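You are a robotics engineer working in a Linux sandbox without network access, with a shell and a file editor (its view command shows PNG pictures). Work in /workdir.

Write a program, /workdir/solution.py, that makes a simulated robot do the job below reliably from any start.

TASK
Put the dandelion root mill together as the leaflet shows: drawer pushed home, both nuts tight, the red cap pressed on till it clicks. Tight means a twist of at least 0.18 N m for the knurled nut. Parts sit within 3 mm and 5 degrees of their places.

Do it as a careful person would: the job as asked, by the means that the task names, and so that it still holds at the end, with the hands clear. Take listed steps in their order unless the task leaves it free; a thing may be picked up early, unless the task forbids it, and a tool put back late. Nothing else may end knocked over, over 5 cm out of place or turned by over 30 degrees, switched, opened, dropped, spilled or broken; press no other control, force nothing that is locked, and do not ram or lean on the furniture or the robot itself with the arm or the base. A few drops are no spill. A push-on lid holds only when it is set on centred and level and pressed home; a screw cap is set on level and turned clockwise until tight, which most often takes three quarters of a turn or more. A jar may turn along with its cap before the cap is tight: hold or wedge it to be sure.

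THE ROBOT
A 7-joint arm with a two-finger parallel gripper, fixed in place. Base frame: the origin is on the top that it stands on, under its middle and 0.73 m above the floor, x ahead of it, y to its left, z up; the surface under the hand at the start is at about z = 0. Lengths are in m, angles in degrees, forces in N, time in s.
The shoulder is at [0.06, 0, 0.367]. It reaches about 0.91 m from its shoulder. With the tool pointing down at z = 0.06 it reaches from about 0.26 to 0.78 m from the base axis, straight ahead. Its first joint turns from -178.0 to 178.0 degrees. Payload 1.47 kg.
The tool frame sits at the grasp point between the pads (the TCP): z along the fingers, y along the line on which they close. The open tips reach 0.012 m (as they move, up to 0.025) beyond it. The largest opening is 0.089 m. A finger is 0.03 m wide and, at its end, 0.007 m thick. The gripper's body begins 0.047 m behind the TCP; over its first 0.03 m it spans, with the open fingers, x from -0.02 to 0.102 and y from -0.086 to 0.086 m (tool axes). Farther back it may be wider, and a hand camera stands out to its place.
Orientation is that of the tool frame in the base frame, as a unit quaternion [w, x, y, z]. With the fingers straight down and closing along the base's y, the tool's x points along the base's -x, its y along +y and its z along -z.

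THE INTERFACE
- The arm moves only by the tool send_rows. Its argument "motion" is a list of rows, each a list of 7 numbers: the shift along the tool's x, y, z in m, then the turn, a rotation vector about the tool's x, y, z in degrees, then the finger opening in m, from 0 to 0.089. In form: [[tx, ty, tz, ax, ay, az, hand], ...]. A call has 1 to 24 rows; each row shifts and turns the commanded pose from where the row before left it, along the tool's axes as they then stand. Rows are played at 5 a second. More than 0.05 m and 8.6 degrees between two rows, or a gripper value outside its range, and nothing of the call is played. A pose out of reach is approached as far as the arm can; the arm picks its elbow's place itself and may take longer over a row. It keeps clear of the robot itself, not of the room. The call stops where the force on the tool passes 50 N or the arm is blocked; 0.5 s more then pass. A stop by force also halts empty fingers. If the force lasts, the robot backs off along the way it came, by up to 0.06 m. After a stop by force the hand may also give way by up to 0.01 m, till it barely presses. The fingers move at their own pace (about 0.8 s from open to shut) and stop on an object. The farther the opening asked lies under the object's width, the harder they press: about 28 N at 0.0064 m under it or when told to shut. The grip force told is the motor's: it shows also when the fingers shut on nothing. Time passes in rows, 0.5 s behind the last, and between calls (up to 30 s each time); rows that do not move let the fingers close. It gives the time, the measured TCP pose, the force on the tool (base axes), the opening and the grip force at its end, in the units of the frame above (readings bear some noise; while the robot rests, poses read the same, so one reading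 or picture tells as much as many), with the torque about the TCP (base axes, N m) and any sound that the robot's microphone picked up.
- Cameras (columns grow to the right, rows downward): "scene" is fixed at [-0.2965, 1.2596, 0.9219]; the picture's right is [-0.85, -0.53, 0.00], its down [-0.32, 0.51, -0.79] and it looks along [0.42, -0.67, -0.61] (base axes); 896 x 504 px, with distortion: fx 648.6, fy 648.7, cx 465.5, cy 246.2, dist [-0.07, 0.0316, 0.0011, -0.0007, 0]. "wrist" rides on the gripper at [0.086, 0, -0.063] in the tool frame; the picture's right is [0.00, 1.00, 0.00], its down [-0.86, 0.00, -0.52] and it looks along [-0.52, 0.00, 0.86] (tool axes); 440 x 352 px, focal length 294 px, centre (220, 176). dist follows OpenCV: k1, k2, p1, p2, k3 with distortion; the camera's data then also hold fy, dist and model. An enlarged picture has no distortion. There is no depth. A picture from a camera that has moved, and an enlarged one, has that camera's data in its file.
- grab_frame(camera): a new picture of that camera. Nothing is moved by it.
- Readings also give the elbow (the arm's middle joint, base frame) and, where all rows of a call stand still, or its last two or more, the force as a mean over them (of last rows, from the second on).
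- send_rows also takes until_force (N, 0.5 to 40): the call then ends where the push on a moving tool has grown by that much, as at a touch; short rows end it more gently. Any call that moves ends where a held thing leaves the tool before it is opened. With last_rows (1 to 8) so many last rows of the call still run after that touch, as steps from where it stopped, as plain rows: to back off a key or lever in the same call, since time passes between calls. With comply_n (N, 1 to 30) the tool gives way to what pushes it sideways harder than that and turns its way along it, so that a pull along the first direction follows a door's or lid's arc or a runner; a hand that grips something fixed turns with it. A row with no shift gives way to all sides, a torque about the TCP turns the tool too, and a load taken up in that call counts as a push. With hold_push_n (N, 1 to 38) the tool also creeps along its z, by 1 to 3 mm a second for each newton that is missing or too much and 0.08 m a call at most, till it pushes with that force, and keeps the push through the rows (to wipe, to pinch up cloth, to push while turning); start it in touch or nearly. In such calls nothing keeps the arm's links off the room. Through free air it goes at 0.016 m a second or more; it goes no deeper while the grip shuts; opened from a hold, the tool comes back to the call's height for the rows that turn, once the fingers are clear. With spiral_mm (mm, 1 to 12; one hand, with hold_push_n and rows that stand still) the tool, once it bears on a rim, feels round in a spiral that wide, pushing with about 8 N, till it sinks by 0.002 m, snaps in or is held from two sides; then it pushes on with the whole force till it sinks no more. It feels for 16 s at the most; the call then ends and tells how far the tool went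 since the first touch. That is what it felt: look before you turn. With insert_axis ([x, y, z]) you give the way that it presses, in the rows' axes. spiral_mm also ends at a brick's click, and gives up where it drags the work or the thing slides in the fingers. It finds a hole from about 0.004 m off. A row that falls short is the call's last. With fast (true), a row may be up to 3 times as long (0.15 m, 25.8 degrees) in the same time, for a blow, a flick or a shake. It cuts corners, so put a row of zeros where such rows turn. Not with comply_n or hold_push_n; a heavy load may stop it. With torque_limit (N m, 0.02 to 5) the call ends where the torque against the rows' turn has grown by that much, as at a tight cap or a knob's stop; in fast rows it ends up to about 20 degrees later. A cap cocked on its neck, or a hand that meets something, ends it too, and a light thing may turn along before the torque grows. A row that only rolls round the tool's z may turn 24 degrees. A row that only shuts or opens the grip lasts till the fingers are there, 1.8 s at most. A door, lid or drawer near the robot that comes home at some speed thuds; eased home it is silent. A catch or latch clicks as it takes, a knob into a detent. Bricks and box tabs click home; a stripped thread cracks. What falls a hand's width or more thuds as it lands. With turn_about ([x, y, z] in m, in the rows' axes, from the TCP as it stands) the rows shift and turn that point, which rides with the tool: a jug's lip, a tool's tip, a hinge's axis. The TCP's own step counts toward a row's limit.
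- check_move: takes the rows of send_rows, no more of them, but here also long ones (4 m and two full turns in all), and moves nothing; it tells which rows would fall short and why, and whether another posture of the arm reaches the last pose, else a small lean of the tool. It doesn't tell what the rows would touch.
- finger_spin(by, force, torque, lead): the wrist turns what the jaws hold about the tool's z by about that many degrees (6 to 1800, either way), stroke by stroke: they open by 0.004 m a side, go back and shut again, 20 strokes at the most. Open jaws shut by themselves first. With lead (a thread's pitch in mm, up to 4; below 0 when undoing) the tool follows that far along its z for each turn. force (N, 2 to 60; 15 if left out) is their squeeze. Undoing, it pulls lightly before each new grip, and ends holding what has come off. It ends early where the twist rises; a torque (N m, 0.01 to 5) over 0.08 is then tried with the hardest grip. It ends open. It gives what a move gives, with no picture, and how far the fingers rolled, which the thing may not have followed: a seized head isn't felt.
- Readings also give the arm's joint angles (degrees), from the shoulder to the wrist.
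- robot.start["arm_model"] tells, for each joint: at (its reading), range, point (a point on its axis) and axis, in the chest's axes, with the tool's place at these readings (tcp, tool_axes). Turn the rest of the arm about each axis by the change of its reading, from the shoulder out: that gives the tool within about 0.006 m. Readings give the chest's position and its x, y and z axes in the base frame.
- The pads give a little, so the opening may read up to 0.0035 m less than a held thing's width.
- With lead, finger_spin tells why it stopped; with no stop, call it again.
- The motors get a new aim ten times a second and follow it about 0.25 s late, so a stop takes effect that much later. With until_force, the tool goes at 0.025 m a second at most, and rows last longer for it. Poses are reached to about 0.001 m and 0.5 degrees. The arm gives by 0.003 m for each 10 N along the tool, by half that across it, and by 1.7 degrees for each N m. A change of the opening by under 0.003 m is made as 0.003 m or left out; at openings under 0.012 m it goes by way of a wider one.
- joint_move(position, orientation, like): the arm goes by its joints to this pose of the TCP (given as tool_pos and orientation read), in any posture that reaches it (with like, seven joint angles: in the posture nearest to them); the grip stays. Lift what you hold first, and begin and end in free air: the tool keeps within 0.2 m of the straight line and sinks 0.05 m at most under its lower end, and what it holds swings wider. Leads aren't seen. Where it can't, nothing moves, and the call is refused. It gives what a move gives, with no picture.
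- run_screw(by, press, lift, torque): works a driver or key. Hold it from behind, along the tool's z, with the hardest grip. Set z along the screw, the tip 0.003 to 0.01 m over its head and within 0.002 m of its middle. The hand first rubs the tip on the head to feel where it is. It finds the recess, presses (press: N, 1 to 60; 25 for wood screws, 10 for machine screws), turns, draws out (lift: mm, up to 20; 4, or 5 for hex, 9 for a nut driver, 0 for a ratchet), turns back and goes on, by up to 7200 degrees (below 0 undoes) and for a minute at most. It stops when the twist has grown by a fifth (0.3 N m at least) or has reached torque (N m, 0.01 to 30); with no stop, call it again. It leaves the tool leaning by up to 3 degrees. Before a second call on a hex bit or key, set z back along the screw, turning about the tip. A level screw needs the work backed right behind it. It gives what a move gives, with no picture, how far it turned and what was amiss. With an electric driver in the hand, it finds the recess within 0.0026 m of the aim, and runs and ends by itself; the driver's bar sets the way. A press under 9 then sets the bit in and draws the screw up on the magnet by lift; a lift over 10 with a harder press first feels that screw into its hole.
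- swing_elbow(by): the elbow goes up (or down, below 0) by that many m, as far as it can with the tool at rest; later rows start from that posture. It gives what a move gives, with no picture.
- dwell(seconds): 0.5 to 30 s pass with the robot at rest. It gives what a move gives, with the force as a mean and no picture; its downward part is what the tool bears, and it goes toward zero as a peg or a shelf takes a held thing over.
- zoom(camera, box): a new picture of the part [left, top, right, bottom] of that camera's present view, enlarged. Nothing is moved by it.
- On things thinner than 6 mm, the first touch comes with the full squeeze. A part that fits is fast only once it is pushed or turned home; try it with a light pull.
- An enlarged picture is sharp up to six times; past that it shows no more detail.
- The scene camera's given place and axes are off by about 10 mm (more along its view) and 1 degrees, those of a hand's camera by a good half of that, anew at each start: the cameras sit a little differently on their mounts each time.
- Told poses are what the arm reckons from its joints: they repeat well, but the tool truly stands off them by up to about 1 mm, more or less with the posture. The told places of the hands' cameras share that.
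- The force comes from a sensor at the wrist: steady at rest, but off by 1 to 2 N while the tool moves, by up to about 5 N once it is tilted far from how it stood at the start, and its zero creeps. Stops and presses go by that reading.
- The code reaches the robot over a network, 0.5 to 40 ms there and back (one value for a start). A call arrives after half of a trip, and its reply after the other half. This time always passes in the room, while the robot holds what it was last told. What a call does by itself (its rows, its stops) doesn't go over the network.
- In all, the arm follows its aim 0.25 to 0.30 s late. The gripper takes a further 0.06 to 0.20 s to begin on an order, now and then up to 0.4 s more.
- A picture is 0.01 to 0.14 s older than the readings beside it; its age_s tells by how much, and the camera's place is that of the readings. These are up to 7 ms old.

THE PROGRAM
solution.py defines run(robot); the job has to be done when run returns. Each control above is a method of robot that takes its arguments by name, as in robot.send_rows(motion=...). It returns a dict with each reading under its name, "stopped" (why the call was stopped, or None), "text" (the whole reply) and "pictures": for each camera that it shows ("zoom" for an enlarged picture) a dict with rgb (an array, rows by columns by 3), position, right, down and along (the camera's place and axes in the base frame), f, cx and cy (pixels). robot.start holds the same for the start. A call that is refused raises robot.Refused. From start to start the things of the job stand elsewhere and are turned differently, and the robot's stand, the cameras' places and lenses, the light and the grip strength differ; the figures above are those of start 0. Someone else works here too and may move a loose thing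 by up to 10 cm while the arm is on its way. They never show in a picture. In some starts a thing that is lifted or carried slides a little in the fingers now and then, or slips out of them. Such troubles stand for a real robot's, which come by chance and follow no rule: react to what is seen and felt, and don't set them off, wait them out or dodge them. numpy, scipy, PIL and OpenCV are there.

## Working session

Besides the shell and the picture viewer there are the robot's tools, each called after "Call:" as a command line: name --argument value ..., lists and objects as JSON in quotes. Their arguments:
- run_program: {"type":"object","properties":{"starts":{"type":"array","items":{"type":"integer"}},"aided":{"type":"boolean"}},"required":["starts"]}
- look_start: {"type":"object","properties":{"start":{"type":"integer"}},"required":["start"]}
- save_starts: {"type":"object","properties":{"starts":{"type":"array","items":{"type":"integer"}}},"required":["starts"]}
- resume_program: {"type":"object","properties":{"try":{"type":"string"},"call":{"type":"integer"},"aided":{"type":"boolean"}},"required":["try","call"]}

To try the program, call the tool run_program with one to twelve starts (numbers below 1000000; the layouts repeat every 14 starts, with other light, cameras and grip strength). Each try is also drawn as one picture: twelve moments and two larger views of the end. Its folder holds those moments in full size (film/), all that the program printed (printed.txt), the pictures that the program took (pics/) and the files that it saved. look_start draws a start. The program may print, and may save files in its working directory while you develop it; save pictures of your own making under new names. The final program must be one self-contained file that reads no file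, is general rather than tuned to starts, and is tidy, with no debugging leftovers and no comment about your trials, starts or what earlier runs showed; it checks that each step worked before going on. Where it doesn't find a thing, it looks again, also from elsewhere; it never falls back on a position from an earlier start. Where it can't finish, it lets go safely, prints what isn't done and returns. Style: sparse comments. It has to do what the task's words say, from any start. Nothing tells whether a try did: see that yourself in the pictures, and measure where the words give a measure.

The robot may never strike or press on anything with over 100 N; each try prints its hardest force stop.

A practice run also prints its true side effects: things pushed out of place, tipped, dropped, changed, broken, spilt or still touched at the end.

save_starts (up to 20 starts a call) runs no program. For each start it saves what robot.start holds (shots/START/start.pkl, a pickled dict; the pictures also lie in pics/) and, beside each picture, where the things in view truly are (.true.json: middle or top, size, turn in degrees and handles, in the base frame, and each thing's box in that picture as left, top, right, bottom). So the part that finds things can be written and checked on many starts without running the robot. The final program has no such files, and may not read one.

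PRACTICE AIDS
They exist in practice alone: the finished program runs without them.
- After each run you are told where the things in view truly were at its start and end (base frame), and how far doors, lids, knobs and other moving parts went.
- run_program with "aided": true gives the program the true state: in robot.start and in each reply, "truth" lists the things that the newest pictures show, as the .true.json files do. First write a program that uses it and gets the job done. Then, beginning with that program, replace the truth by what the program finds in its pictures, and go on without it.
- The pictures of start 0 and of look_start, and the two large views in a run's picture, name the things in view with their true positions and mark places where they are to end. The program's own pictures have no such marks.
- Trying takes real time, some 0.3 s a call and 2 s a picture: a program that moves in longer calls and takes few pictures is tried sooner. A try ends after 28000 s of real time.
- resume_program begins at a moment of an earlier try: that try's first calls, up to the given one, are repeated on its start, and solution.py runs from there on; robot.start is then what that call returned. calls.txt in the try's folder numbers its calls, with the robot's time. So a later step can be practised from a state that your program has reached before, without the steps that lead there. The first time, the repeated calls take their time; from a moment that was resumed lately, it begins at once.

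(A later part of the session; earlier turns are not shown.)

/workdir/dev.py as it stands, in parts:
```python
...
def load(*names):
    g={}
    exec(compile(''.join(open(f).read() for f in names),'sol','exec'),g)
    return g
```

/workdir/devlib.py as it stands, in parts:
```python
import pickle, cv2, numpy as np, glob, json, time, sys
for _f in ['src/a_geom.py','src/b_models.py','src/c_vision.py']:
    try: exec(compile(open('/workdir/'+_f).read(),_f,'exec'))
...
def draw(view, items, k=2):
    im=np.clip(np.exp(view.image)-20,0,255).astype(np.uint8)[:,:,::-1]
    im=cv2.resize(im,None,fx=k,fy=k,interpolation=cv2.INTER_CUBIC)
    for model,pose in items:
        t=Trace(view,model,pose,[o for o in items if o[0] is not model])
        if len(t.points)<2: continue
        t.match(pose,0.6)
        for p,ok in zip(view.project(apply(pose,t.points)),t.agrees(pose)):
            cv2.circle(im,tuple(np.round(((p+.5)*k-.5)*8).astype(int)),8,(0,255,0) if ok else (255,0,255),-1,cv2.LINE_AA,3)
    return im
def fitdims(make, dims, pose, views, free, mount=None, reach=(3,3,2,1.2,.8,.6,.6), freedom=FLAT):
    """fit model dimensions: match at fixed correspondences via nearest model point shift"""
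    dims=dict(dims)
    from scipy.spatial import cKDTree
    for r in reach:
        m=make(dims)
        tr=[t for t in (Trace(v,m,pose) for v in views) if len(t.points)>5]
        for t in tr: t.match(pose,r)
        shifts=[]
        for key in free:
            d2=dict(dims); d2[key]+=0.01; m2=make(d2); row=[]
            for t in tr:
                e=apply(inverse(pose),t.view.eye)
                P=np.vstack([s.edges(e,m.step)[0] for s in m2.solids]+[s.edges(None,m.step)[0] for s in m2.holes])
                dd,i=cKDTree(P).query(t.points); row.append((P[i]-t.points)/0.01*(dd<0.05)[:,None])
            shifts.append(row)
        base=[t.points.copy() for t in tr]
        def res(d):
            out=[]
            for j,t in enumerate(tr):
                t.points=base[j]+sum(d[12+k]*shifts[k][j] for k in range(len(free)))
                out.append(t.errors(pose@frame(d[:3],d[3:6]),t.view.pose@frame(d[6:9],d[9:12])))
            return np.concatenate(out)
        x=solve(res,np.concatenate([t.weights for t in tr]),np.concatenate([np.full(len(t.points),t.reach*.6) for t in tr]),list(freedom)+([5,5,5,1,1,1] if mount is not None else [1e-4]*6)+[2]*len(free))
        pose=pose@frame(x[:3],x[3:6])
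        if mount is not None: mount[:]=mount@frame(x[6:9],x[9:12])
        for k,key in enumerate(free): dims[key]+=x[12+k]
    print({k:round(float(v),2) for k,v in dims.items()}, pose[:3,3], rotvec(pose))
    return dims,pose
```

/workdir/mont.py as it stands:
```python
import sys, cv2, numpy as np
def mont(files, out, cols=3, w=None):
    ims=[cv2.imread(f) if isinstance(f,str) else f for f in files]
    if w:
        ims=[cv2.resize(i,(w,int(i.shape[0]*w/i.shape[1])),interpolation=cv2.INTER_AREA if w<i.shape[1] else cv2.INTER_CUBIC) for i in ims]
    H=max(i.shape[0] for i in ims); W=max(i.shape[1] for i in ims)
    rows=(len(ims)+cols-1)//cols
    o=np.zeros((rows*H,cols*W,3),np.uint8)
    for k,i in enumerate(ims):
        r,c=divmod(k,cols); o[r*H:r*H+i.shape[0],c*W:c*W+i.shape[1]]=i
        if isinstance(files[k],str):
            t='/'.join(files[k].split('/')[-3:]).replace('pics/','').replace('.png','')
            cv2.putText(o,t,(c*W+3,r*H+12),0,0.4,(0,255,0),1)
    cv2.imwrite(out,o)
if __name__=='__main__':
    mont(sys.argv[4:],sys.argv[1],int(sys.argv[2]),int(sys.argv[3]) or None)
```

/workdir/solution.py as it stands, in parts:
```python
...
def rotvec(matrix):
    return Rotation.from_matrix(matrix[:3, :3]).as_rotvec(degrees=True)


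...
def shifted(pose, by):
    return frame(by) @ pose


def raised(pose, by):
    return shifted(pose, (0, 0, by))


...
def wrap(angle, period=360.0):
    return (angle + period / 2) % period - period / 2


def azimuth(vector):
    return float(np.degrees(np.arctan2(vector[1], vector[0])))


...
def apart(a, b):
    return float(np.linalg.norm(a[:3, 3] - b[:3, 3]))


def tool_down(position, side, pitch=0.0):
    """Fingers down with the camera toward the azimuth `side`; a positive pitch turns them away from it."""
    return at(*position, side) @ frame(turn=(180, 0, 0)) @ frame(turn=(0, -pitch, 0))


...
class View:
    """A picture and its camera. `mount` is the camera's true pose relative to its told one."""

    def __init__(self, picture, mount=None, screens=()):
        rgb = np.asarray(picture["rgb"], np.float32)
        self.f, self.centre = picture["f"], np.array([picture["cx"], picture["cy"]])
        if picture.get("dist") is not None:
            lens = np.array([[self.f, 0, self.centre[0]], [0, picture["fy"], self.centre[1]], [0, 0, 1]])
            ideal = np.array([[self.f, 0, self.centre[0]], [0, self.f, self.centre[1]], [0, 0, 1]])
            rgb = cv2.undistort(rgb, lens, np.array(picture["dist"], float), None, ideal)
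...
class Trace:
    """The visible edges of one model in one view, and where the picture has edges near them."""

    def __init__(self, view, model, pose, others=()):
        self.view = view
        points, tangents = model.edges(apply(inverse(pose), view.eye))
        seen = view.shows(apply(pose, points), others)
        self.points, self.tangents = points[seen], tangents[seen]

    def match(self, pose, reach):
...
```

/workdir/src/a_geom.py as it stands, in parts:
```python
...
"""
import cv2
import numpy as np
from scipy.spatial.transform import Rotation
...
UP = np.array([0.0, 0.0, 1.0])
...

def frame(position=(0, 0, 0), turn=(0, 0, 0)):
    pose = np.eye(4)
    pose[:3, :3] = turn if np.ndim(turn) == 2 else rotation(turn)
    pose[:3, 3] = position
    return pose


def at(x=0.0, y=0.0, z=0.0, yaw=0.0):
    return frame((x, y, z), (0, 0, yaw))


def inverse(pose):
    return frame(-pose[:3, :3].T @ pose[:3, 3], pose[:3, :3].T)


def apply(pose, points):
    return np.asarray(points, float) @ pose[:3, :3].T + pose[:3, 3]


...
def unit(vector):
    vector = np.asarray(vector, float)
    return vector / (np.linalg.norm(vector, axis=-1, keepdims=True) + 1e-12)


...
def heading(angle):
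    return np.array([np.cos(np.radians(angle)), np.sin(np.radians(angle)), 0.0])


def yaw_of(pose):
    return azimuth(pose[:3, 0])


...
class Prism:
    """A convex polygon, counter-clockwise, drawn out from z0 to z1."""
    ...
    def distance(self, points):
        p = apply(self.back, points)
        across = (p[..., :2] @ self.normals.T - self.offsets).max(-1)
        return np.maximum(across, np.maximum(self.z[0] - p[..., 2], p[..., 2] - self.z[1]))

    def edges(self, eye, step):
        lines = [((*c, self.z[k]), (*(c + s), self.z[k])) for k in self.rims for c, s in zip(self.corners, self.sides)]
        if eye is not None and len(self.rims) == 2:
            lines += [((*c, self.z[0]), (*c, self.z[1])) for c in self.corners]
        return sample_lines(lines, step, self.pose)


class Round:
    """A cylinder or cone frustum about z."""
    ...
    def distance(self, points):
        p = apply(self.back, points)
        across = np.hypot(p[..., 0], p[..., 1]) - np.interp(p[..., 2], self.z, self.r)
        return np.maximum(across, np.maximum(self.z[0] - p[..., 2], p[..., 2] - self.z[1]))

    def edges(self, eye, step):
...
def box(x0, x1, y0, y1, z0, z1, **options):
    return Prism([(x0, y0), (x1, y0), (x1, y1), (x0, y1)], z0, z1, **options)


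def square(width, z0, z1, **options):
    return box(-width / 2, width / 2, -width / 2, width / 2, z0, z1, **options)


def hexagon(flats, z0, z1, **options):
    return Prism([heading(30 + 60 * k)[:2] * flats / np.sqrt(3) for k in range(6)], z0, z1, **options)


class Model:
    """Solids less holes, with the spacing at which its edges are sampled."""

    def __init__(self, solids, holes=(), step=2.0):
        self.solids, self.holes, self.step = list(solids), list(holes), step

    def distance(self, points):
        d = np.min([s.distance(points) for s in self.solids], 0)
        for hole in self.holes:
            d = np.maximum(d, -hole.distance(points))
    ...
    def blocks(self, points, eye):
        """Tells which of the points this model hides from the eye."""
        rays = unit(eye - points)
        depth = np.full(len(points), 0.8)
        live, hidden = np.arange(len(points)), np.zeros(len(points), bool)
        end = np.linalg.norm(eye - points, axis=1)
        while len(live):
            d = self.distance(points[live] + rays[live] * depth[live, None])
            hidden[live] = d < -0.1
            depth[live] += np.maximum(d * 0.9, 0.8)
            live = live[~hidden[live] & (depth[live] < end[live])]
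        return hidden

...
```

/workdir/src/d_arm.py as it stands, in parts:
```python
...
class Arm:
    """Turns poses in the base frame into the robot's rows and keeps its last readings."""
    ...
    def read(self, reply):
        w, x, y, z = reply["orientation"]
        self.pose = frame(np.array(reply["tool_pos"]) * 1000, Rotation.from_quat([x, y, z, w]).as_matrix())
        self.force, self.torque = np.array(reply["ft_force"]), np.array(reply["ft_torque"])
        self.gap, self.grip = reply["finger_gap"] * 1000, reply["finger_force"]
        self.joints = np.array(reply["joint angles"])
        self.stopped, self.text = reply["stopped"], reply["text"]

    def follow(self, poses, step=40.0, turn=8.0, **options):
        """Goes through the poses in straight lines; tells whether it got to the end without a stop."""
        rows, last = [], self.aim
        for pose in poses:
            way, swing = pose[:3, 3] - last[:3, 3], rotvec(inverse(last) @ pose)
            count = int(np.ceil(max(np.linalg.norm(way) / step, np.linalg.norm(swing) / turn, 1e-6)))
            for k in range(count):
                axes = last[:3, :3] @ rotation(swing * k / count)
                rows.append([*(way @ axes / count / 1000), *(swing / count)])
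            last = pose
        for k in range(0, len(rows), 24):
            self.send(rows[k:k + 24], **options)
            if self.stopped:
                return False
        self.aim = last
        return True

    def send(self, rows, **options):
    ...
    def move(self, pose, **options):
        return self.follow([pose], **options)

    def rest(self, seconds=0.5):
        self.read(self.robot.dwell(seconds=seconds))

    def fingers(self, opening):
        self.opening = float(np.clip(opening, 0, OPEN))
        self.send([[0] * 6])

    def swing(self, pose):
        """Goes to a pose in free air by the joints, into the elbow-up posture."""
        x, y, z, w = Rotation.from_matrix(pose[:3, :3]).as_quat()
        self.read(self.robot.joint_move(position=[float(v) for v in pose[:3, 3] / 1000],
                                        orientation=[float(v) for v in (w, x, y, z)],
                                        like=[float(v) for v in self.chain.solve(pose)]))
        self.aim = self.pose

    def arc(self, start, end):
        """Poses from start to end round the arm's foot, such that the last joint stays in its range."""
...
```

View /workdir/tmp/m.png

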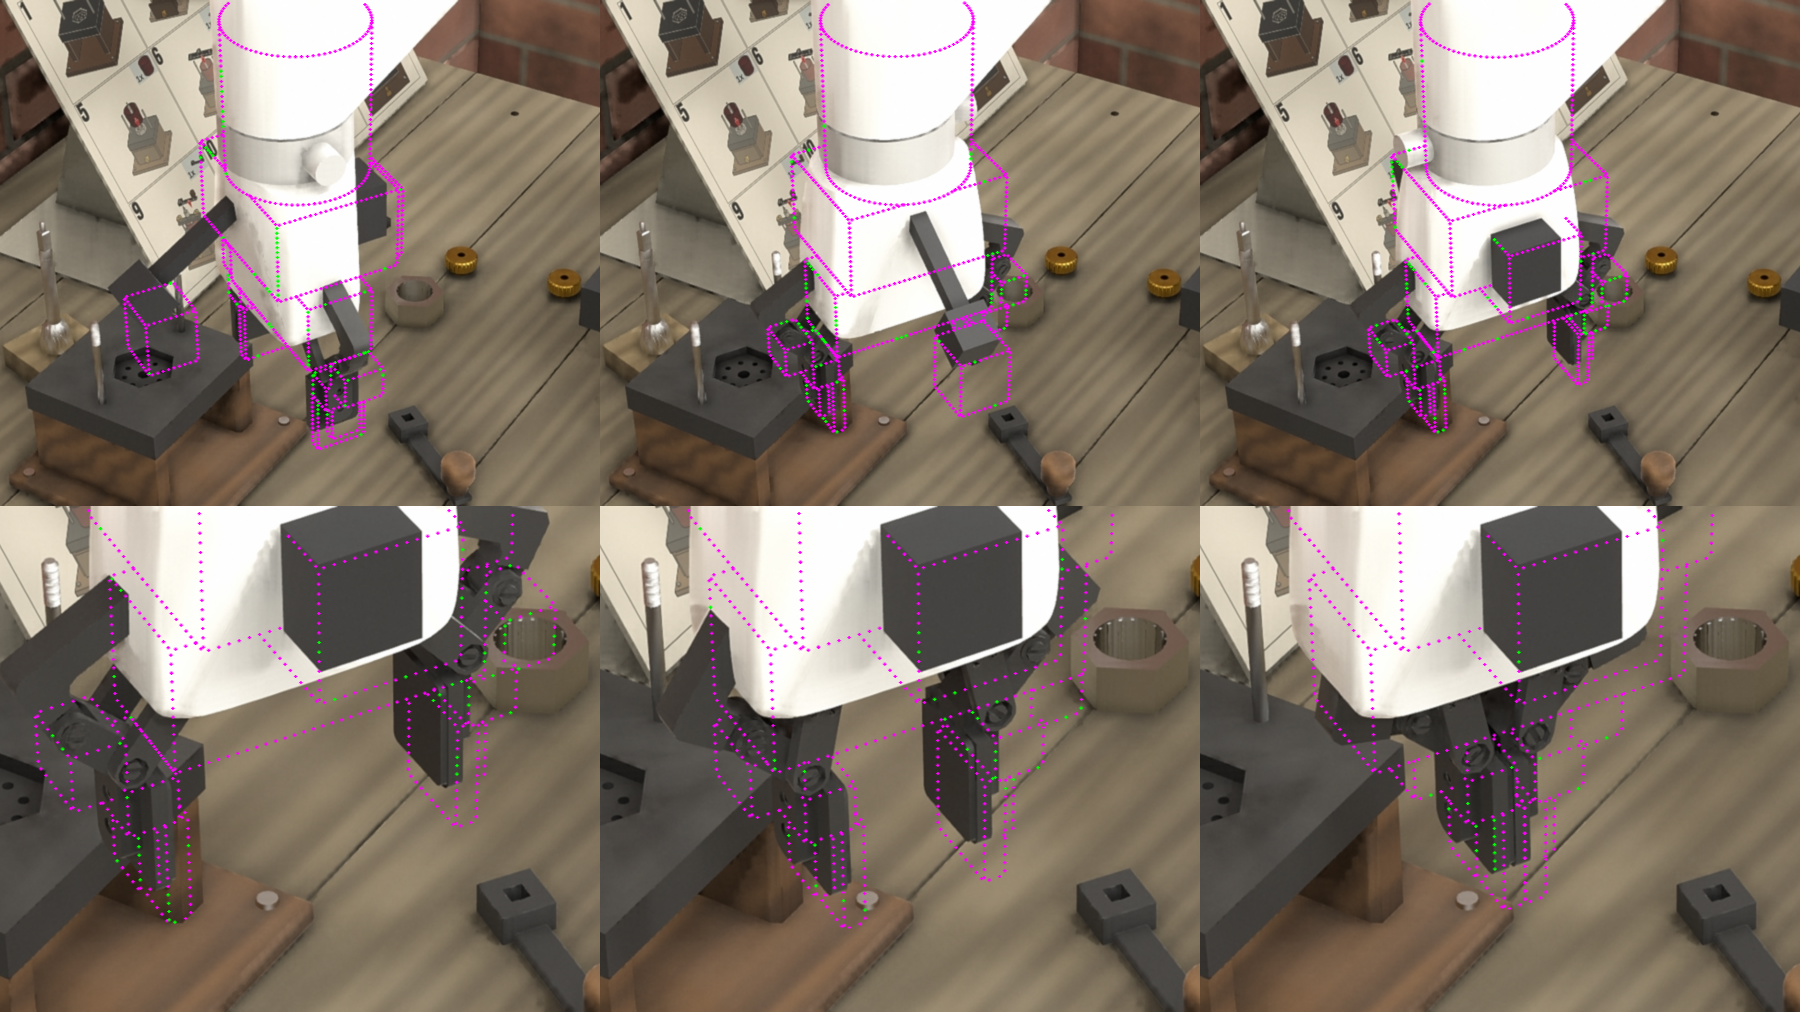

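```bash
cd /workdir
./py - <<'EOF'
import re
s=open('src/a_geom.py').read()
s=s.replace('''    def __init__(self, solids, holes=(), step=2.0):
        self.solids, self.holes, self.step = list(solids), list(holes), step
''','''    def __init__(self, solids, holes=(), step=2.0):
        self.solids, self.holes, self.step = list(solids), list(holes), step
        self.cloud = np.vstack([s.edges(np.array([1e4, 0, 1e4]), 2.5 * step)[0] for s in self.solids])
        self.middle = (self.cloud.min(0) + self.cloud.max(0)) / 2
        self.radius = np.linalg.norm(self.cloud - self.middle, axis=1).max()
''')
s=s.replace('''        depth = np.full(len(points), 0.8)
        live, hidden = np.arange(len(points)), np.zeros(len(points), bool)
        end = np.linalg.norm(eye - points, axis=1)
''','''        nearest = ((self.middle - points) * rays).sum(1)
        depth = np.maximum(0.8, nearest - self.radius)
        end = np.minimum(np.linalg.norm(eye - points, axis=1), nearest + self.radius)
        passing = np.linalg.norm(points + rays * nearest[:, None] - self.middle, axis=1)
        live, hidden = np.flatnonzero((passing < self.radius) & (depth < end)), np.zeros(len(points), bool)
''')
s=s.replace("import cv2\n","from functools import lru_cache\n\nimport cv2\n")
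s+='''
def clearance(a, pose_a, b, pose_b):
    """A lower bound of the distance between two models, below zero where they overlap."""
    between = inverse(pose_b) @ pose_a
    rough = np.linalg.norm(apply(between, a.middle) - b.middle) - a.radius - b.radius
    if rough > 40:
        return rough
    return min(b.distance(apply(between, a.cloud)).min(), a.distance(apply(inverse(between), b.cloud)).min())

'''
open('src/a_geom.py','w').write(s)
EOF
cat > src/b_models.py <<'EOF'

# ---------------------------------------------------------------- the things

STUD_X, STUD_TOP, DECK, SOCKET = 47.0, 149.5, 82.0, 74.0
FORWARD = frame(turn=(90, 0, 0))
ON_EDGE = frame(turn=np.array([[0.0, 0, 1], [1, 0, 0], [0, 1, 0]]))


def bore(radius, z0, z1, **options):
    return Round(radius, z0 - 0.01, z1 + 0.01, **options)


def ring_of(radius, z, count=12):
    return [heading(360 * k / count) * radius + UP * z for k in range(count)]


class Kind:
    """One sort of thing. Its frame stands on the bench, z up.

    period: the yaw after which it looks the same, 0 if round. levels: heights of the edges seen from above.
    paint: a colour and points that show it. grips: the first is the one that it is fitted with.
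    """

    def __init__(self, name, model, period, levels, paint=None, grips=()):
        self.name, self.model, self.period, self.paint, self.grips = name, model, period, paint, grips
        points, tangents = model.edges(np.array([0.0, 0.0, 1e5]))
        flat = np.abs(tangents[:, 2]) < 0.1
        chosen = [flat & (np.abs(points[:, 2] - z) < 0.3) for z in levels]
        self.outline = [(z, points[c], tangents[c]) for z, c in zip(levels, chosen)]
        self.height = model.cloud[:, 2].max()


class Grip:
    """Where the finger tips go, the width between them, and the camera's possible sides (None: any)."""

    def __init__(self, point, width, sides=None):
        self.point, self.width = np.array(point, float), width
        self.sides = range(0, 360, 15) if sides is None else sides


MILL = Kind("mill", Model(
    [box(-60, 60, -52, 57, 62, DECK), box(-80, 80, -85, 65, 0, 9)]
    + [box(*sorted((k * 43, k * 58)), -50, 55, 9, 62) for k in (-1, 1)]
    + [Round(2.85, DECK, STUD_TOP, at(k * STUD_X), rims=(1,)) for k in (-1, 1)]
    + [Round(4, 9, 12, at(x, y), rims=(1,), flanks=False) for x in (-70, 70) for y in (-70, 55)],
    [hexagon(40.6, SOCKET, DECK + 0.01), bore(4, 62, SOCKET, rims=(1,))]
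    + [bore(1.75, 62, SOCKET, pose=frame(p), rims=(1,)) for p in ring_of(13.5, 0, 8)], 2.5),
    360, (9, 12, DECK))

DRAWER = Kind("drawer", Model(
    [box(-42, 42, 0, 90, 0, 41), box(-50, 50, -7.5, 0, 0, 47.5),
     Round(4.5, 7.5, 17, at(z=25) @ FORWARD), Round(8.25, 17, 26, at(z=25) @ FORWARD)],
    [box(-37, 37, 4.5, 85, 4.5, 41.01)], 2.5),
    360, (41, 47.5), ("brown", [(x, y, 41) for x in (-25, 0, 25) for y in (20, 45, 70)]),
    [Grip((-4 + k * 26 + 4, -1.5, 24), 12, (0, 180)) for k in (1, -1)])

BURR = Kind("ring burr", Model([hexagon(40, 0, 21)], [bore(14.3, 0, 21)], 1.5),
            60, (21,), None, [Grip((0, 0, 10.5), 40, range(30, 390, 60))])

SPINDLE = Kind("spindle", Model(
    [Round(3.7, 0, 8, rims=(), flanks=False), Round(12.3, 8, 21, top_radius=11.8, rims=(0,)),
     Round(11.8, 21, 32, top_radius=5.2, rims=()), Round(5, 32, 97.5), square(7.05, 97.5, 112.2),
     Round(2, 112.2, 120, rims=()), Round(2, 120, 121, top_radius=1.2, rims=(1,))], step=1.0),
    90, (), None, [Grip((0, 0, 78), 10, range(0, 360, 90))])

HOLDER = Kind("spindle holder", Model(
    [square(60, 0, 20), Round(12.3, 20, 33, top_radius=11.8, rims=(0,)), Round(11.8, 33, 44, top_radius=5.2, rims=()),
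     Round(5, 44, 109.5), square(7.05, 109.5, 124.2), Round(2, 124.2, 133, rims=(1,))], step=2.0),
    90, (20,), ("pine", ring_of(22, 20)))

HOPPER = Kind("hopper", Model([Round(27.2, 0, 20, rims=(0,)), Round(27.2, 20, 46, top_radius=29.85, rims=(1,))],
                              [bore(24.35, 0, 20, rims=(0,)), bore(24.35, 20, 46, top_radius=26.93, rims=(1,))]),
              0, (46,), ("red", ring_of(28.4, 46)), [Grip((0, 0, 38), 59.5)])

BRIDGE = Kind("bridge", Model([box(-60, 60, -11, 11, 0, 8), Round(10.5, 8, 20)],
                              [bore(5.25, 0, 20)] + [bore(3.65, 0, 8, pose=at(k * STUD_X)) for k in (-1, 1)], 1.5),
              180, (8, 20), ("iron", [(x, y, 8) for x in (-55, -35, -22, 22, 35, 55) for y in (-6, 6)]),
              [Grip((0, 0, 1.5), 22, (0, 180)), Grip((0, 0, 9.5), 21)])

NUT = Kind("nut", Model([Round(12.25, 0, 15)], [bore(3.3, 0, 15)], 1.0),
           0, (15,), ("brass", ring_of(8, 15)), [Grip((0, 0, 3), 25.5)])

COLLAR = Kind("collar", Model([Round(10, 0, 16)], [bore(5.35, 0, 16)], 1.0),
              0, (16,), ("white", ring_of(7.7, 16)), [Grip((0, 0, 4), 20)])

CRANK = Kind("crank", Model(
    [square(22, 0, 12), box(11, 88, -7, 7, 0, 5), Round(7, 5, 16, at(78), rims=()), Round(12, 16, 30, at(78))],
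    [square(7.4, -0.01, 12.01)], 1.5),
    360, (5, 12, 30), ("iron", [(x, 0, 5) for x in range(15, 60, 6)]),
    [Grip((0, 0, 1.5), 22, (0, 180)), Grip((78, 0, 14), 24)])

CAP = Kind("cap", Model([Round(9, 0, 17)], step=1.0), 0, (17,), ("red", ring_of(5, 17)), [Grip((0, 0, 3), 18)])

LEAFLET = Model([Prism([(0, 0), (5, 0), (149, 262), (145, 265)], -210, 210, ON_EDGE)], step=6)
BEHIND_LEAFLET = Model([Prism([(0, 0), (195, 0), (155, 267), (143, 267)], -212, 212, ON_EDGE)], step=8)
WALL = Model([box(-1200, 1200, 200, 300, 0, 900)], step=60)
STAND = Model([box(-137, 137, -117, 227, 0, 102), Round(65, 102, 430, at(60)), Round(36, 102, 1100, at(-100, 180))], step=8)


def tip_depth(gap):
    """How far the finger tips reach beyond the TCP: the fingers hang on a parallel linkage."""
    return float(np.sqrt(55 ** 2 - (gap / 2 - 8.9) ** 2) - 30)


def finger_boxes(gap, boxes):
    return [box(-half, half, *sorted((k * (gap / 2 + y0), k * (gap / 2 + y1))), tip_depth(gap) - z0, tip_depth(gap) - z1)
            for k in (-1, 1) for half, y0, y1, z0, z1 in boxes]


FINGER = [(15, 0, 7, 38, 0), (9, 7, 13, 38, 10), (16, 3, 19, 54, 38), (12, 17, 35, 72, 52)]


@lru_cache(None)
def pads(gap):
    return Model(finger_boxes(gap, FINGER[:1]), step=1.5)


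@lru_cache(None)
def finger_screen(gap):
    return Model(finger_boxes(gap, [(x + 1, y0 - 0.6, y1 + 1, z0 + 1, z1 - 1) for x, y0, y1, z0, z1 in FINGER]), step=4)


@lru_cache(None)
def hand(gap):
    wide = max(52, gap / 2 + 42)
    body = [box(-20, 20, -52, 52, -95, -47), box(-12, 12, -wide, wide, -95, -50), box(-38, 38, -52, 52, -155, -85),
            box(-58, -20, -23, 23, -135, -85), box(68, 110, -22, 22, -105, -52), box(35, 80, -12, 12, -150, -85),
            Round(56, -300, -155)]
    return Model(finger_boxes(gap, FINGER) + body, step=3)

EOF
cat > src/c_vision.py <<'EOF'

# ---------------------------------------------------------------- pictures

class View:
    """A picture and its camera. `mount` is the camera's true pose relative to its told one."""

    def __init__(self, picture, mount=None, screens=()):
        rgb = np.asarray(picture["rgb"], np.float32)
        self.f, self.centre = picture["f"], np.array([picture["cx"], picture["cy"]])
        if picture.get("dist") is not None:
            lens = np.array([[self.f, 0, self.centre[0]], [0, picture["fy"], self.centre[1]], [0, 0, 1]])
            ideal = np.array([[self.f, 0, self.centre[0]], [0, self.f, self.centre[1]], [0, 0, 1]])
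            rgb = cv2.undistort(rgb, lens, np.array(picture["dist"], float), None, ideal)
        self.image = cv2.GaussianBlur(rgb, (0, 0), 0.6) + 20
        self.size = np.array(rgb.shape[1::-1])
        axes = np.array([picture["right"], picture["down"], picture["along"]]).T
        self.told = frame(np.array(picture["position"]) * 1000, Rotation.from_matrix(axes).as_matrix())
        self.mount = np.eye(4) if mount is None else mount
        self.screens = list(screens)

    @property
    def pose(self):
        return self.told @ self.mount

    @property
    def eye(self):
        return self.pose[:3, 3]

    def project(self, points, pose=None):
        local = apply(inverse(self.pose if pose is None else pose), points)
        return local[..., :2] / np.maximum(local[..., 2:], 1.0) * self.f + self.centre - 0.5

    def holds(self, pixels, margin=2):
        return ((pixels >= margin) & (pixels <= self.size - 1 - margin)).all(-1)

    def shows(self, points, others=()):
        seen = self.holds(self.project(points))
        for model, pose in [*self.screens, *others]:
            if seen.any():
                back = inverse(pose)
                seen[seen] = ~model.blocks(apply(back, points[seen]), apply(back, self.eye))
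        return seen

    def sample(self, pixels):
        maps = np.ascontiguousarray(pixels, np.float32).reshape(len(pixels), -1, 2)
        values = cv2.remap(self.image, maps, None, cv2.INTER_LINEAR, borderMode=cv2.BORDER_REPLICATE)
        return values.reshape(*pixels.shape[:-1], 3)


class Trace:
    """The visible edges of one model in one view, and where the picture has edges near them."""

    def __init__(self, view, model, pose, others=()):
        self.view = view
        points, tangents = model.edges(apply(inverse(pose), view.eye))
        seen = view.shows(apply(pose, points), others)
        self.points, self.tangents, self.share = points[seen], tangents[seen], seen.mean()

    def match(self, pose, reach):
        view, world = self.view, apply(pose, self.points)
        pixels = view.project(world)
        along = unit(view.project(apply(pose, self.points + 0.1 * self.tangents)) - pixels)
        self.normals = along[:, ::-1] * (1, -1)
        self.grain = np.linalg.norm(world - view.eye, axis=1).mean() / view.f
        self.reach = max(reach, 2 * self.grain)
        span = np.ceil(self.reach / self.grain) + 2
        steps = np.arange(-span, span + 0.1, 0.5)
        lines = pixels[:, None] + steps[None, :, None] * self.normals[:, None]
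        strips = [view.sample(lines + k * along[:, None]) for k in (-1.5, 0, 1.5)]
        profile = np.mean(strips, 0)
        across = np.linalg.norm(profile[:, 2:] - profile[:, :-2], axis=2)
        lengthwise = np.linalg.norm(strips[2] - strips[0], axis=2)[:, 2:-2] / 3
        before, here, after = across[:, :-2], across[:, 1:-1], across[:, 2:]
        contrast = here / profile[:, 2:-2].mean(2)
        peak = (here >= before) & (here > after) & (contrast > 0.015) & (here > 2 * lengthwise)
        peak &= view.holds(lines[:, 2:-2], 1)
        offsets = steps[2:-2] + 0.25 * (before - after) / np.minimum(before - 2 * here + after, -1e-6)
        merit = peak * contrast / (contrast + 0.08) * np.exp(-(offsets * self.grain / self.reach) ** 2)
        best = (np.arange(len(pixels)), merit.argmax(1))
        self.strength = peak[best] * contrast[best] / (contrast[best] + 0.05)
        self.targets = pixels + np.where(peak[best], offsets[best], 0)[:, None] * self.normals

    def errors(self, pose, camera=None):
        pixels = self.view.project(apply(pose, self.points), camera)
        return ((pixels - self.targets) * self.normals).sum(1) * self.grain

    def agrees(self, pose):
        return (self.strength > 0.3) & (np.abs(self.errors(pose)) < max(0.8 * self.grain, 0.35))


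def solve(residuals, traces, x, spreads):
    """One robust Gauss-Newton round from x; `spreads` tells how far each unknown is likely to lie from zero."""
    weights = np.concatenate([t.strength * 20 / (len(t.points) + 40) / (0.05 + 0.2 * t.grain) ** 2 for t in traces])
    widths = np.concatenate([np.full(len(t.points), 0.6 * t.reach) for t in traces])
    base, prior = residuals(x), 1 / np.square(spreads)
    jacobian = np.array([residuals(x + 0.01 * d) - base for d in np.eye(len(x))]).T / 0.01
    step = np.zeros(len(x))
    for _ in range(8):
        w = weights / (1 + ((base + jacobian @ step) / widths) ** 2) ** 2
        step = -np.linalg.solve(jacobian.T @ (jacobian * w[:, None]) + np.diag(prior), jacobian.T @ (w * base) + prior * x)
    return x + step


def agreement(traces, pose):
    return float(np.concatenate([t.agrees(pose) for t in traces]).mean())


FIXED = 1e-4
FLAT = (30, 30, 0.7, FIXED, FIXED, 20)


def fit(model, pose, views, reach=4.0, spreads=FLAT, others=(), about=None):
    """Moves a model onto the pictures' edges; gives its pose and the share of its edges that were met.

    `spreads` holds its freedom to shift and to turn, in the frame `about` (its own by default).
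    """
    about = pose if about is None else about
    local = inverse(about) @ pose

    def moved(d):
        return about @ frame(d[:3], d[3:]) @ local

    x, traces = np.zeros(6), []
    for k, r in enumerate([reach, reach] + [r for r in (12, 8, 5, 3, 2, 1.2, 0.8, 0.6) if r < reach]):
        if k % 3 == 0:
            traces = [t for t in (Trace(v, model, moved(x), others) for v in views) if len(t.points) > 8]
        if not traces:
            return pose, 0.0
        for t in traces:
            t.match(moved(x), r)
        x = solve(lambda d: np.concatenate([t.errors(moved(d)) for t in traces]), traces, x, spreads)
    return moved(x), agreement(traces, moved(x))


def fit_mount(mill, sightings, grippers, mount):
    """Fits the mill and the hand camera's mounting together; `mount` is changed in place.

    sightings: views with the mill's pose as fitted to each alone. grippers: views with the pads and the tool's pose.
    """
    x = np.zeros(12)
    for k, reach in enumerate((1.5, 2, 1.5, 1.5, 1, 0.8, 0.6)):
        poses = [mill @ frame(x[:3], x[3:6]) if k else alone for _, alone in sightings]
        traces = [Trace(view, MILL.model, pose) for (view, _), pose in zip(sightings, poses)]
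        riders = [(Trace(view, model, tool), tool) for view, model, tool in grippers] if k > 1 else []
        for t, pose in [*zip(traces, poses), *riders]:
            t.match(pose, reach)

        def residuals(d):
            pairs = [(t, mill @ frame(d[:3], d[3:6])) for t in traces] + riders
            return np.concatenate([t.errors(pose, t.view.told @ frame(d[6:9], d[9:])) for t, pose in pairs])

        for t in traces if k == 0 else ():
            t.reach = 50
        for _ in range(1 if k else 3):
            x = solve(residuals, traces + [t for t, _ in riders], x, (30, 30, 1, FIXED, FIXED, 20, 8, 8, 8, 1, 1, 1))
        mount[:] = frame(x[6:9], x[9:])
    mill = mill @ frame(x[:3], x[3:6])
    return mill, agreement(traces, mill)


# ---------------------------------------------------------------- searching

CELL = 1.5


def tints(rgb, bench):
    """Brightness, redness and yellowness against the bench's colour."""
    c = np.log(rgb / bench)
    return c.mean(-1), c[..., 0] - c[..., 1], c[..., 1] - c[..., 2]


def likeness(colour, rgb, bench):
    light, red, yellow = tints(rgb, bench)
    margins = {"red": (red - 0.22) / 0.06}[colour] if colour == "red" else np.ones_like(light) * 9
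    return 1 / (1 + np.exp(-np.clip(margins, -20, 20)))


class Plan:
    """A view laid flat at any height, over a square of the bench."""

    def __init__(self, view, middle, half):
        self.view, self.layers = view, {}
        ticks = np.arange(-half, half + CELL, CELL)
        grid = np.stack(np.meshgrid(middle[0] + ticks, middle[1] + ticks), -1)
        inside = view.holds(view.project(np.dstack([grid, np.full(grid.shape[:2], 30.0)])), -10)
        rows, columns = np.flatnonzero(inside.any(1)), np.flatnonzero(inside.any(0))
        self.grid = grid[rows[0]:rows[-1] + 1, columns[0]:columns[-1] + 1] if inside.sum() > 100 else None

    def layer(self, z):
        """The colours, and the edges' directions as doubled angles."""
        if z not in self.layers:
            pixels = self.view.project(np.dstack([self.grid, np.full(self.grid.shape[:2], float(z))]))
            rgb = self.view.sample(pixels)
            smooth = cv2.GaussianBlur(np.log(rgb), (0, 0), 0.6)
            gx, gy = (cv2.Sobel(smooth, cv2.CV_32F, *d, scale=1 / 8) for d in ((1, 0), (0, 1)))
            field = np.dstack([(gy * gy - gx * gx).sum(2), -2 * (gx * gy).sum(2)])
            field *= (self.view.holds(pixels) / ((gx * gx + gy * gy).sum(2) + 0.06 ** 2))[..., None]
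            self.layers[z] = rgb, cv2.GaussianBlur(field.astype(np.float32), (0, 0), 0.7)
        return self.layers[z]


def correlate(image, points, values):
    cells = np.round(points[:, :2] / CELL).astype(int)
    half = np.abs(cells).max()
    kernel = np.zeros((2 * half + 1,) * 2, np.float32)
    np.add.at(kernel, (cells[:, 1] + half, cells[:, 0] + half), values)
    return cv2.filter2D(np.asarray(image, np.float32), -1, kernel, borderType=cv2.BORDER_CONSTANT)


def search(kind, plan, bench=None, count=3, yaws=None, floor=0.0):
    """The poses where a kind's outline and colour match a plan best."""
    if plan.grid is None:
        return []
    if yaws is None:
        yaws = np.arange(0, kind.period, 5 if kind.model.radius > 35 else 10) if kind.period else [0]
    total = sum(len(points) for _, points, _ in kind.outline)
    if kind.paint:
        spots = np.array(kind.paint[1], float)
        painted = likeness(kind.paint[0], plan.layer(floor + spots[0, 2])[0], bench)
    best, best_yaw = np.zeros(plan.grid.shape[:2]), np.zeros(plan.grid.shape[:2])
    for yaw in yaws:
        score = 0
        for z, points, tangents in kind.outline:
            field, turned = plan.layer(floor + z)[1], apply(at(yaw=yaw), points)
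            doubled = 2 * (np.arctan2(tangents[:, 1], tangents[:, 0]) + np.radians(yaw))
            score += correlate(field[..., 0], turned, np.cos(doubled) / total)
            score += correlate(field[..., 1], turned, np.sin(doubled) / total)
        if kind.paint:
            score *= correlate(painted, apply(at(yaw=yaw), spots), 1 / len(spots))
        best_yaw[score > best] = yaw
        best = np.maximum(best, score)
    poses = []
    while len(poses) < count and best.max() > 0.08:
        cell = np.unravel_index(best.argmax(), best.shape)
        poses.append(at(*plan.grid[cell], floor, best_yaw[cell]))
        best[np.linalg.norm(plan.grid - plan.grid[cell], axis=2) < 12] = 0
    return poses


LOOSE = (30, 30, 10, 1.5, 1.5, 20)


def find_mill(view, middle, half):
    """The best fit of the mill in one view, with its share of met edges."""
    guesses = search(MILL, Plan(view, middle, half), count=3)
    fits = [fit(MILL.model, pose @ at(yaw=yaw), [view], 6, LOOSE) for pose in guesses for yaw in (0, 90, 180, 270)]
    return max(fits, key=lambda f: f[1], default=(None, 0.0))

EOF
./py - <<'EOF'
s=open('devlib.py').read()
s=s.replace("np.clip(np.exp(view.image)-20,0,255)","np.clip(view.image-20,0,255)")
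s=s.replace("x=solve(res,np.concatenate([t.weights for t in tr]),np.concatenate([np.full(len(t.points),t.reach*.6) for t in tr]),list","x=solve(res,tr,np.zeros(12+len(free)),list")
s+='''
def start(i): return pickle.load(open(f'shots/{i}/start.pkl','rb'))
'''
open('devlib.py','w').write(s)
EOF
cat > tmp/t1.py <<'EOF'
from devlib import *
ims=[];out={}
for i in range(14):
    v=View(start(i)['pictures']['scene']); t=time.time()
    p,s=find_mill(v,(350,0),650)
    print(i,p[:3,3],round(yaw_of(p)),round(s,2),round(time.time()-t,1)); out[i]=p
    c=v.project(p[:3,3]+[0,0,50]).astype(int)*2; im=draw(v,[(MILL.model,p)])
    ims.append(im[max(0,c[1]-130):c[1]+130,max(0,c[0]-150):c[0]+150])
mont(ims,'tmp/m.png',5); pickle.dump(out,open('tmp/mills.pkl','wb'))
EOF
./py tmp/t1.py
```

```text
0 [383.15 421.54  -0.65] -89 0.74 14.0
1 [504.31  -4.15 -15.23] -45 0.69 12.5
2 [370.85 391.77  -0.27] -1 0.65 11.4
3 [422.91 386.97   5.02] -1 0.65 14.3
4 [436.44 370.87  -3.08] -1 0.71 13.4
5 [579.25 -67.96 -11.42] -44 0.65 14.6
6 [ 377.88 -357.91  -21.97] -90 0.69 14.7
7 [304.79 382.89   1.14] 0 0.7 12.1
8 [423.47 377.55  -2.4 ] 0 0.73 14.2
9 [402.79 332.88   6.37] 0 0.68 14.8
10 [436.89 392.44 -14.77] -1 0.7 11.3
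11 [347.18 360.12   8.13] 0 0.68 12.0
12 [350.98 380.24 -12.83] 0 0.64 12.7
13 [421.7  359.51  -4.5 ] 0 0.71 12.8
```

```bash
cd /workdir; cat >> src/c_vision.py <<'EOF'

def find_leaflet(view, near):
    """The leaning white board: where the inside of its border is brightest against the outside."""
    slant = unit([0, 145, 265])
    border = [((x, h), (0, k)) for x in np.linspace(-180, 180, 7) for h, k in ((0, -1), (302, 1))]
    border += [((k * 210, h), (k, 0)) for h in np.linspace(30, 270, 6) for k in (-1, 1)]
    bands = np.array([[(x + 14 * s * dx) * np.array([1, 0, 0]) + (h + 14 * s * dh) * slant for (x, h), (dx, dh) in border]
                      for s in (-1, 1)])
    pale = np.log(cv2.dilate(view.image.min(2), np.ones((3, 3))))
    ticks = np.arange(-450, 451, 12)
    places = np.array([near + (x, y, 0) for x in ticks for y in ticks if np.hypot(x, y) < 450])
    best = (0.0, None)
    for yaw in range(0, 360, 4):
        pixels = view.project(places[:, None, None] + apply(at(yaw=yaw), bands))
        columns, rows = np.clip(pixels, 0, view.size - 1).astype(int).transpose(3, 0, 1, 2)
        steps = np.minimum(pale[rows, columns][:, 0] - pale[rows, columns][:, 1], 0.35) * view.holds(pixels).all(1)
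        k = steps.mean(1).argmax()
        best = max(best, (steps[k].mean(), at(*places[k], yaw)), key=lambda b: b[0])
    return fit(LEAFLET, best[1], [view], 15, (30, 30, FIXED, FIXED, FIXED, 10))[0] if best[0] > 0.15 else None

EOF
./py - <<'EOF'
s=open('src/d_arm.py').read()
s=s.replace('''        self.aim = last
        return True
''','''        arrived = apart(self.pose, last) < 5 and np.linalg.norm(rotvec(inverse(last) @ self.pose)) < 3
        self.aim = last if arrived else self.pose
        return arrived
''')
s=s.replace('''        self.read(self.robot.dwell(seconds=seconds))
''','''        """Lets the arm settle in free air; later moves count from where it then stands."""
        self.read(self.robot.dwell(seconds=seconds))
        self.aim = self.pose
''')
s=s.replace("        return self.follow([pose], **options)\n","        return self.follow([pose], **options)\n")
open('src/d_arm.py','w').write(s)
EOF
cat > src/e_bench.py <<'EOF'

# ---------------------------------------------------------------- seeing and moving about the bench

class Trouble(Exception):
    """A step went wrong in a way that another try may mend."""


class Thing:
    def __init__(self, kind, pose=None):
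        self.kind, self.pose, self.fitted = kind, pose, False
        self.model = kind.model

    @property
    def middle(self):
        return apply(self.pose, self.model.middle)


class Bench:
    """What is known of the bench, and how the hand looks at it and gets about it."""

    def __init__(self, robot):
        self.robot, self.arm = robot, Arm(robot)
        self.lens = inverse(self.arm.pose) @ View(robot.start["pictures"]["wrist"]).told
        self.sensor = View(robot.start["pictures"]["wrist"])
        self.mount = np.eye(4)
        self.fixtures = [(STAND, np.eye(4))]
        self.mill = Thing(MILL)
        self.things = [self.mill]
        self.held, self.hold = None, None
        self.colour = None

    def bodies(self, but=()):
        """The models and poses of all things whose place is known."""
        return [(t.model, t.pose) for t in self.things if t.pose is not None and t not in but]

    def picture(self, point=None, radius=None):
        """A picture from the hand's camera, enlarged about a point where one is given."""
        if point is None:
            picture = self.robot.grab_frame(camera="wrist")["pictures"]["wrist"]
        else:
            camera, size = self.arm.pose @ self.lens @ self.mount, self.sensor.size
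            span = radius * self.sensor.f / np.linalg.norm(point - camera[:3, 3])
            half = size / 2 * np.clip(2 * span / size[1], 1 / 6, 0.99)
            centre = np.clip(self.sensor.project(point, camera), half, size - half)
            window = [float(v) for v in (*(centre - half), *(centre + half))]
            picture = self.robot.zoom(camera="wrist", box=window)["pictures"]["zoom"]
        return View(picture, self.mount, [(finger_screen(round(self.arm.gap)), self.arm.pose)])

    def room(self, tool, gap, but=(), hold=None):
        """The least distance from the hand, and from what it holds, to anything above the bench."""
        moving = [(hand(round(gap)), tool)]
        if hold is not None:
            moving.append((hold[0].model, tool @ hold[1]))
            but = [*but, hold[0]]
        return min(clearance(*m, *o) for m in moving for o in self.fixtures + self.bodies(but))

    def travel(self, goal):
        """Goes up, across and down to a pose, low over everything in between."""
        arm, gap = self.arm, max(self.arm.gap, self.arm.opening)
        hold = None if self.held is None else (self.held, self.hold)
        lowest = hand(round(gap)).cloud if hold is None else np.vstack([hand(round(gap)).cloud, apply(self.hold, self.held.model.cloud)])
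        tall = [t.pose[:2, 3] for t in self.things if t.kind is SPINDLE and t.pose is not None and not t.fitted and t is not self.held]
        path, lifts = [arm.aim] + arm.arc(arm.aim, goal), []
        for pose in path:
            floor = 150 if hold is None or any(np.linalg.norm(pose[:2, 3] - p) < 190 for p in tall) else 60
            lift = max(0.0, floor - apply(pose, lowest)[:, 2].min())
            while lift < 330 and self.room(raised(pose, lift), gap, hold=hold) < 14:
                lift += 15
            lifts.append(lift)
        heights = [pose[2, 3] + lift for pose, lift in zip(path, lifts)]
        path = [raised(pose, max(heights[max(0, k - 1):k + 2]) - pose[2, 3]) for k, pose in enumerate(path)]
        if not arm.follow(path + [goal]):
            raise Trouble(f"the arm didn't get where it was sent ({arm.stopped})")
        arm.rest()

    def viewpoints(self, point, distances, pitches, sides=range(0, 360, 15)):
        """Free, reachable tool poses with the point in the middle of the picture; the handiest come first."""
        bearing, roll = self.arm.chain.bearing(point), self.arm.chain.roll(self.arm.aim)
        sides = sorted(sides, key=lambda side: abs(wrap(bearing - side) - roll))
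        for distance in distances:
            for pitch in pitches:
                for side in sides:
                    tool = tool_down((0, 0, 0), side, pitch)
                    tool = shifted(tool, point - apply(tool @ self.lens, (0, 0, distance)))
                    if self.arm.chain.solve(tool) is not None and self.room(tool, self.arm.opening) > 25:
                        yield tool

    def look_at(self, point, distances, pitches, sides=range(0, 360, 15)):
        """Takes the camera to face a point; tells whether there was a way to."""
        tool = next(self.viewpoints(np.asarray(point, float), distances, pitches, sides), None)
        if tool is not None:
            self.travel(tool)
        return tool is not None

    def straighten(self):
        """Brings the elbow back up where it has wandered to one side."""
        arm = self.arm
        if abs(arm.joints[2]) > 25:
            out = arm.aim[:3, 3] - arm.chain.hub
            bearing, roll = azimuth(out), np.clip(arm.joints[6], -120, 120)
            high = tool_down(arm.chain.hub + heading(bearing) * np.clip(np.hypot(*out[:2]), 330, 480) + UP * 340, bearing - roll)
            if arm.aim[2, 3] < 300:
                arm.follow([raised(arm.aim, 200 - min(200, arm.aim[2, 3])), frame(high[:3, 3], arm.aim[:3, :3])])
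            arm.swing(high)

    def locate_mill(self):
        """Finds the mill and the leaflet, and learns how the hand's camera sits on its mount."""
        scene = View(self.robot.start["pictures"]["scene"])
        rough, share = find_mill(scene, (350, 0), 650)
        self.straighten()
        leaflet = find_leaflet(scene, rough[:3, 3])
        self.mill.pose = at(*rough[:2, 3], 0, yaw_of(rough))
        offset = inverse(self.mill.pose) @ leaflet
        self.place_leaflet(leaflet)
        sightings, grippers = [], []
        bearing = self.arm.chain.bearing(rough[:3, 3])
        rolls = (125, 40, -40, -125) if self.arm.joints[6] > 0 else (-125, -40, 40, 125)
        for roll, distance, pitch in zip(rolls, (270, 250, 310, 270), (0, -25, 10, -10)):
            top = apply(self.mill.pose, (0, 0, 70))
            if not self.look_at(top, (distance, 330, 400), (pitch, 0), [bearing - roll + k for k in (0, -15, 15)]):
                continue
            view = self.picture()
            pose, share = find_mill(view, top, 150)
            if share > 0.4:
                sightings.append((view, pose))
                grippers.append((View(view.picture, self.mount), pads(self.arm.gap), self.arm.pose))
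                self.mill.pose = at(*pose[:2, 3], 0, yaw_of(pose))
        self.mill.pose, share = fit_mount(self.mill.pose, sightings, grippers, self.mount)
        self.place_leaflet(self.mill.pose @ offset)

    def place_leaflet(self, pose):
        self.leaflet = pose
        self.fixtures[1:] = [(BEHIND_LEAFLET, pose), (WALL, pose)]

    def survey(self, spots):
        """Pictures of the bench from above these places in the mill's frame."""
        views = []
        for spot in spots:
            if self.look_at(apply(self.mill.pose, (*spot, 0)), (430, 380, 480), (-25, -15, 0, 15)):
                views.append(self.picture())
        return views

EOF
sed -i 's/        self.image = cv2.GaussianBlur(rgb, (0, 0), 0.6) + 20/        self.picture, self.image = picture, cv2.GaussianBlur(rgb, (0, 0), 0.6) + 20/' src/c_vision.py
cat > tmp/x.py <<'EOF'
import pickle
np.set_printoptions(precision=2,suppress=True,linewidth=200)
def run(robot):
    b=Bench(robot); log=[]
    orig=b.picture
    def pic(*a):
        v=orig(*a); log.append(dict(pic=dict(v.picture),pose=b.arm.pose,gap=b.arm.gap,q=b.arm.joints)); return v
    b.picture=pic
    try:
        b.locate_mill()
        print('mill',b.mill.pose[:3,3],yaw_of(b.mill.pose),'mount',b.mount[:3,3],rotvec(b.mount),'leaflet',(inverse(b.mill.pose)@b.leaflet)[:3,3],yaw_of(inverse(b.mill.pose)@b.leaflet))
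        b.arm.fingers(0)
        spots=[(-220,-150),(-200,100),(30,40),(30,-170),(290,-120)]
        if b.arm.chain.bearing(apply(b.mill.pose,(0,0,0)))>999: spots=spots[::-1]
        vs=b.survey(spots)
        print(len(vs),[l['q'][[2,6]].tolist() for l in log])
    finally:
        pickle.dump(dict(log=log,mount=b.mount,mill=b.mill.pose,leaflet=b.leaflet),open('log.pkl','wb'))
EOF
cat src/[a-e]_*.py tmp/x.py > solution.py
cat > tmp/t2.py <<'EOF'
from devlib import *
M=pickle.load(open('tmp/mills.pkl','rb'))
for i in range(14):
    v=View(start(i)['pictures']['scene']); t=time.time()
    p=find_leaflet(v,M[i][:3,3]); r=inverse(M[i])@p
    print(i,r[:3,3],round(yaw_of(r),1),round(fit(LEAFLET,p,[v],2)[1],2),round(time.time()-t,1))
EOF
./py tmp/t2.py
```

```text
0 [367.57  93.17  -3.47] 1.1 0.61 1.6
1 [297.44 130.76  -0.02] 0.3 0.62 1.9
2 [320.61  96.76   1.16] 1.0 0.76 1.7
3 [346.93 104.95  -0.43] 5.7 0.9 1.8
4 [294.1  114.37  -1.26] 4.5 0.65 1.7
5 [219.8  112.54  -1.64] 3.6 0.92 1.8
6 [261.29 132.29  -2.22] -1.5 0.72 1.8
7 [293.59 128.18   1.62] -0.4 0.84 1.9
8 [304.44 113.15  -1.26] 3.6 0.91 1.8
9 [273.16 138.45  -4.49] 1.5 0.83 1.8
10 [356.6  131.13  -3.3 ] 4.7 0.77 1.7
11 [287.99 135.05   1.71] -0.1 0.62 1.7
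12 [314.77 126.19  -8.41] 5.0 0.81 1.7
13 [309.78 125.36   0.62] 0.3 0.79 1.8
```

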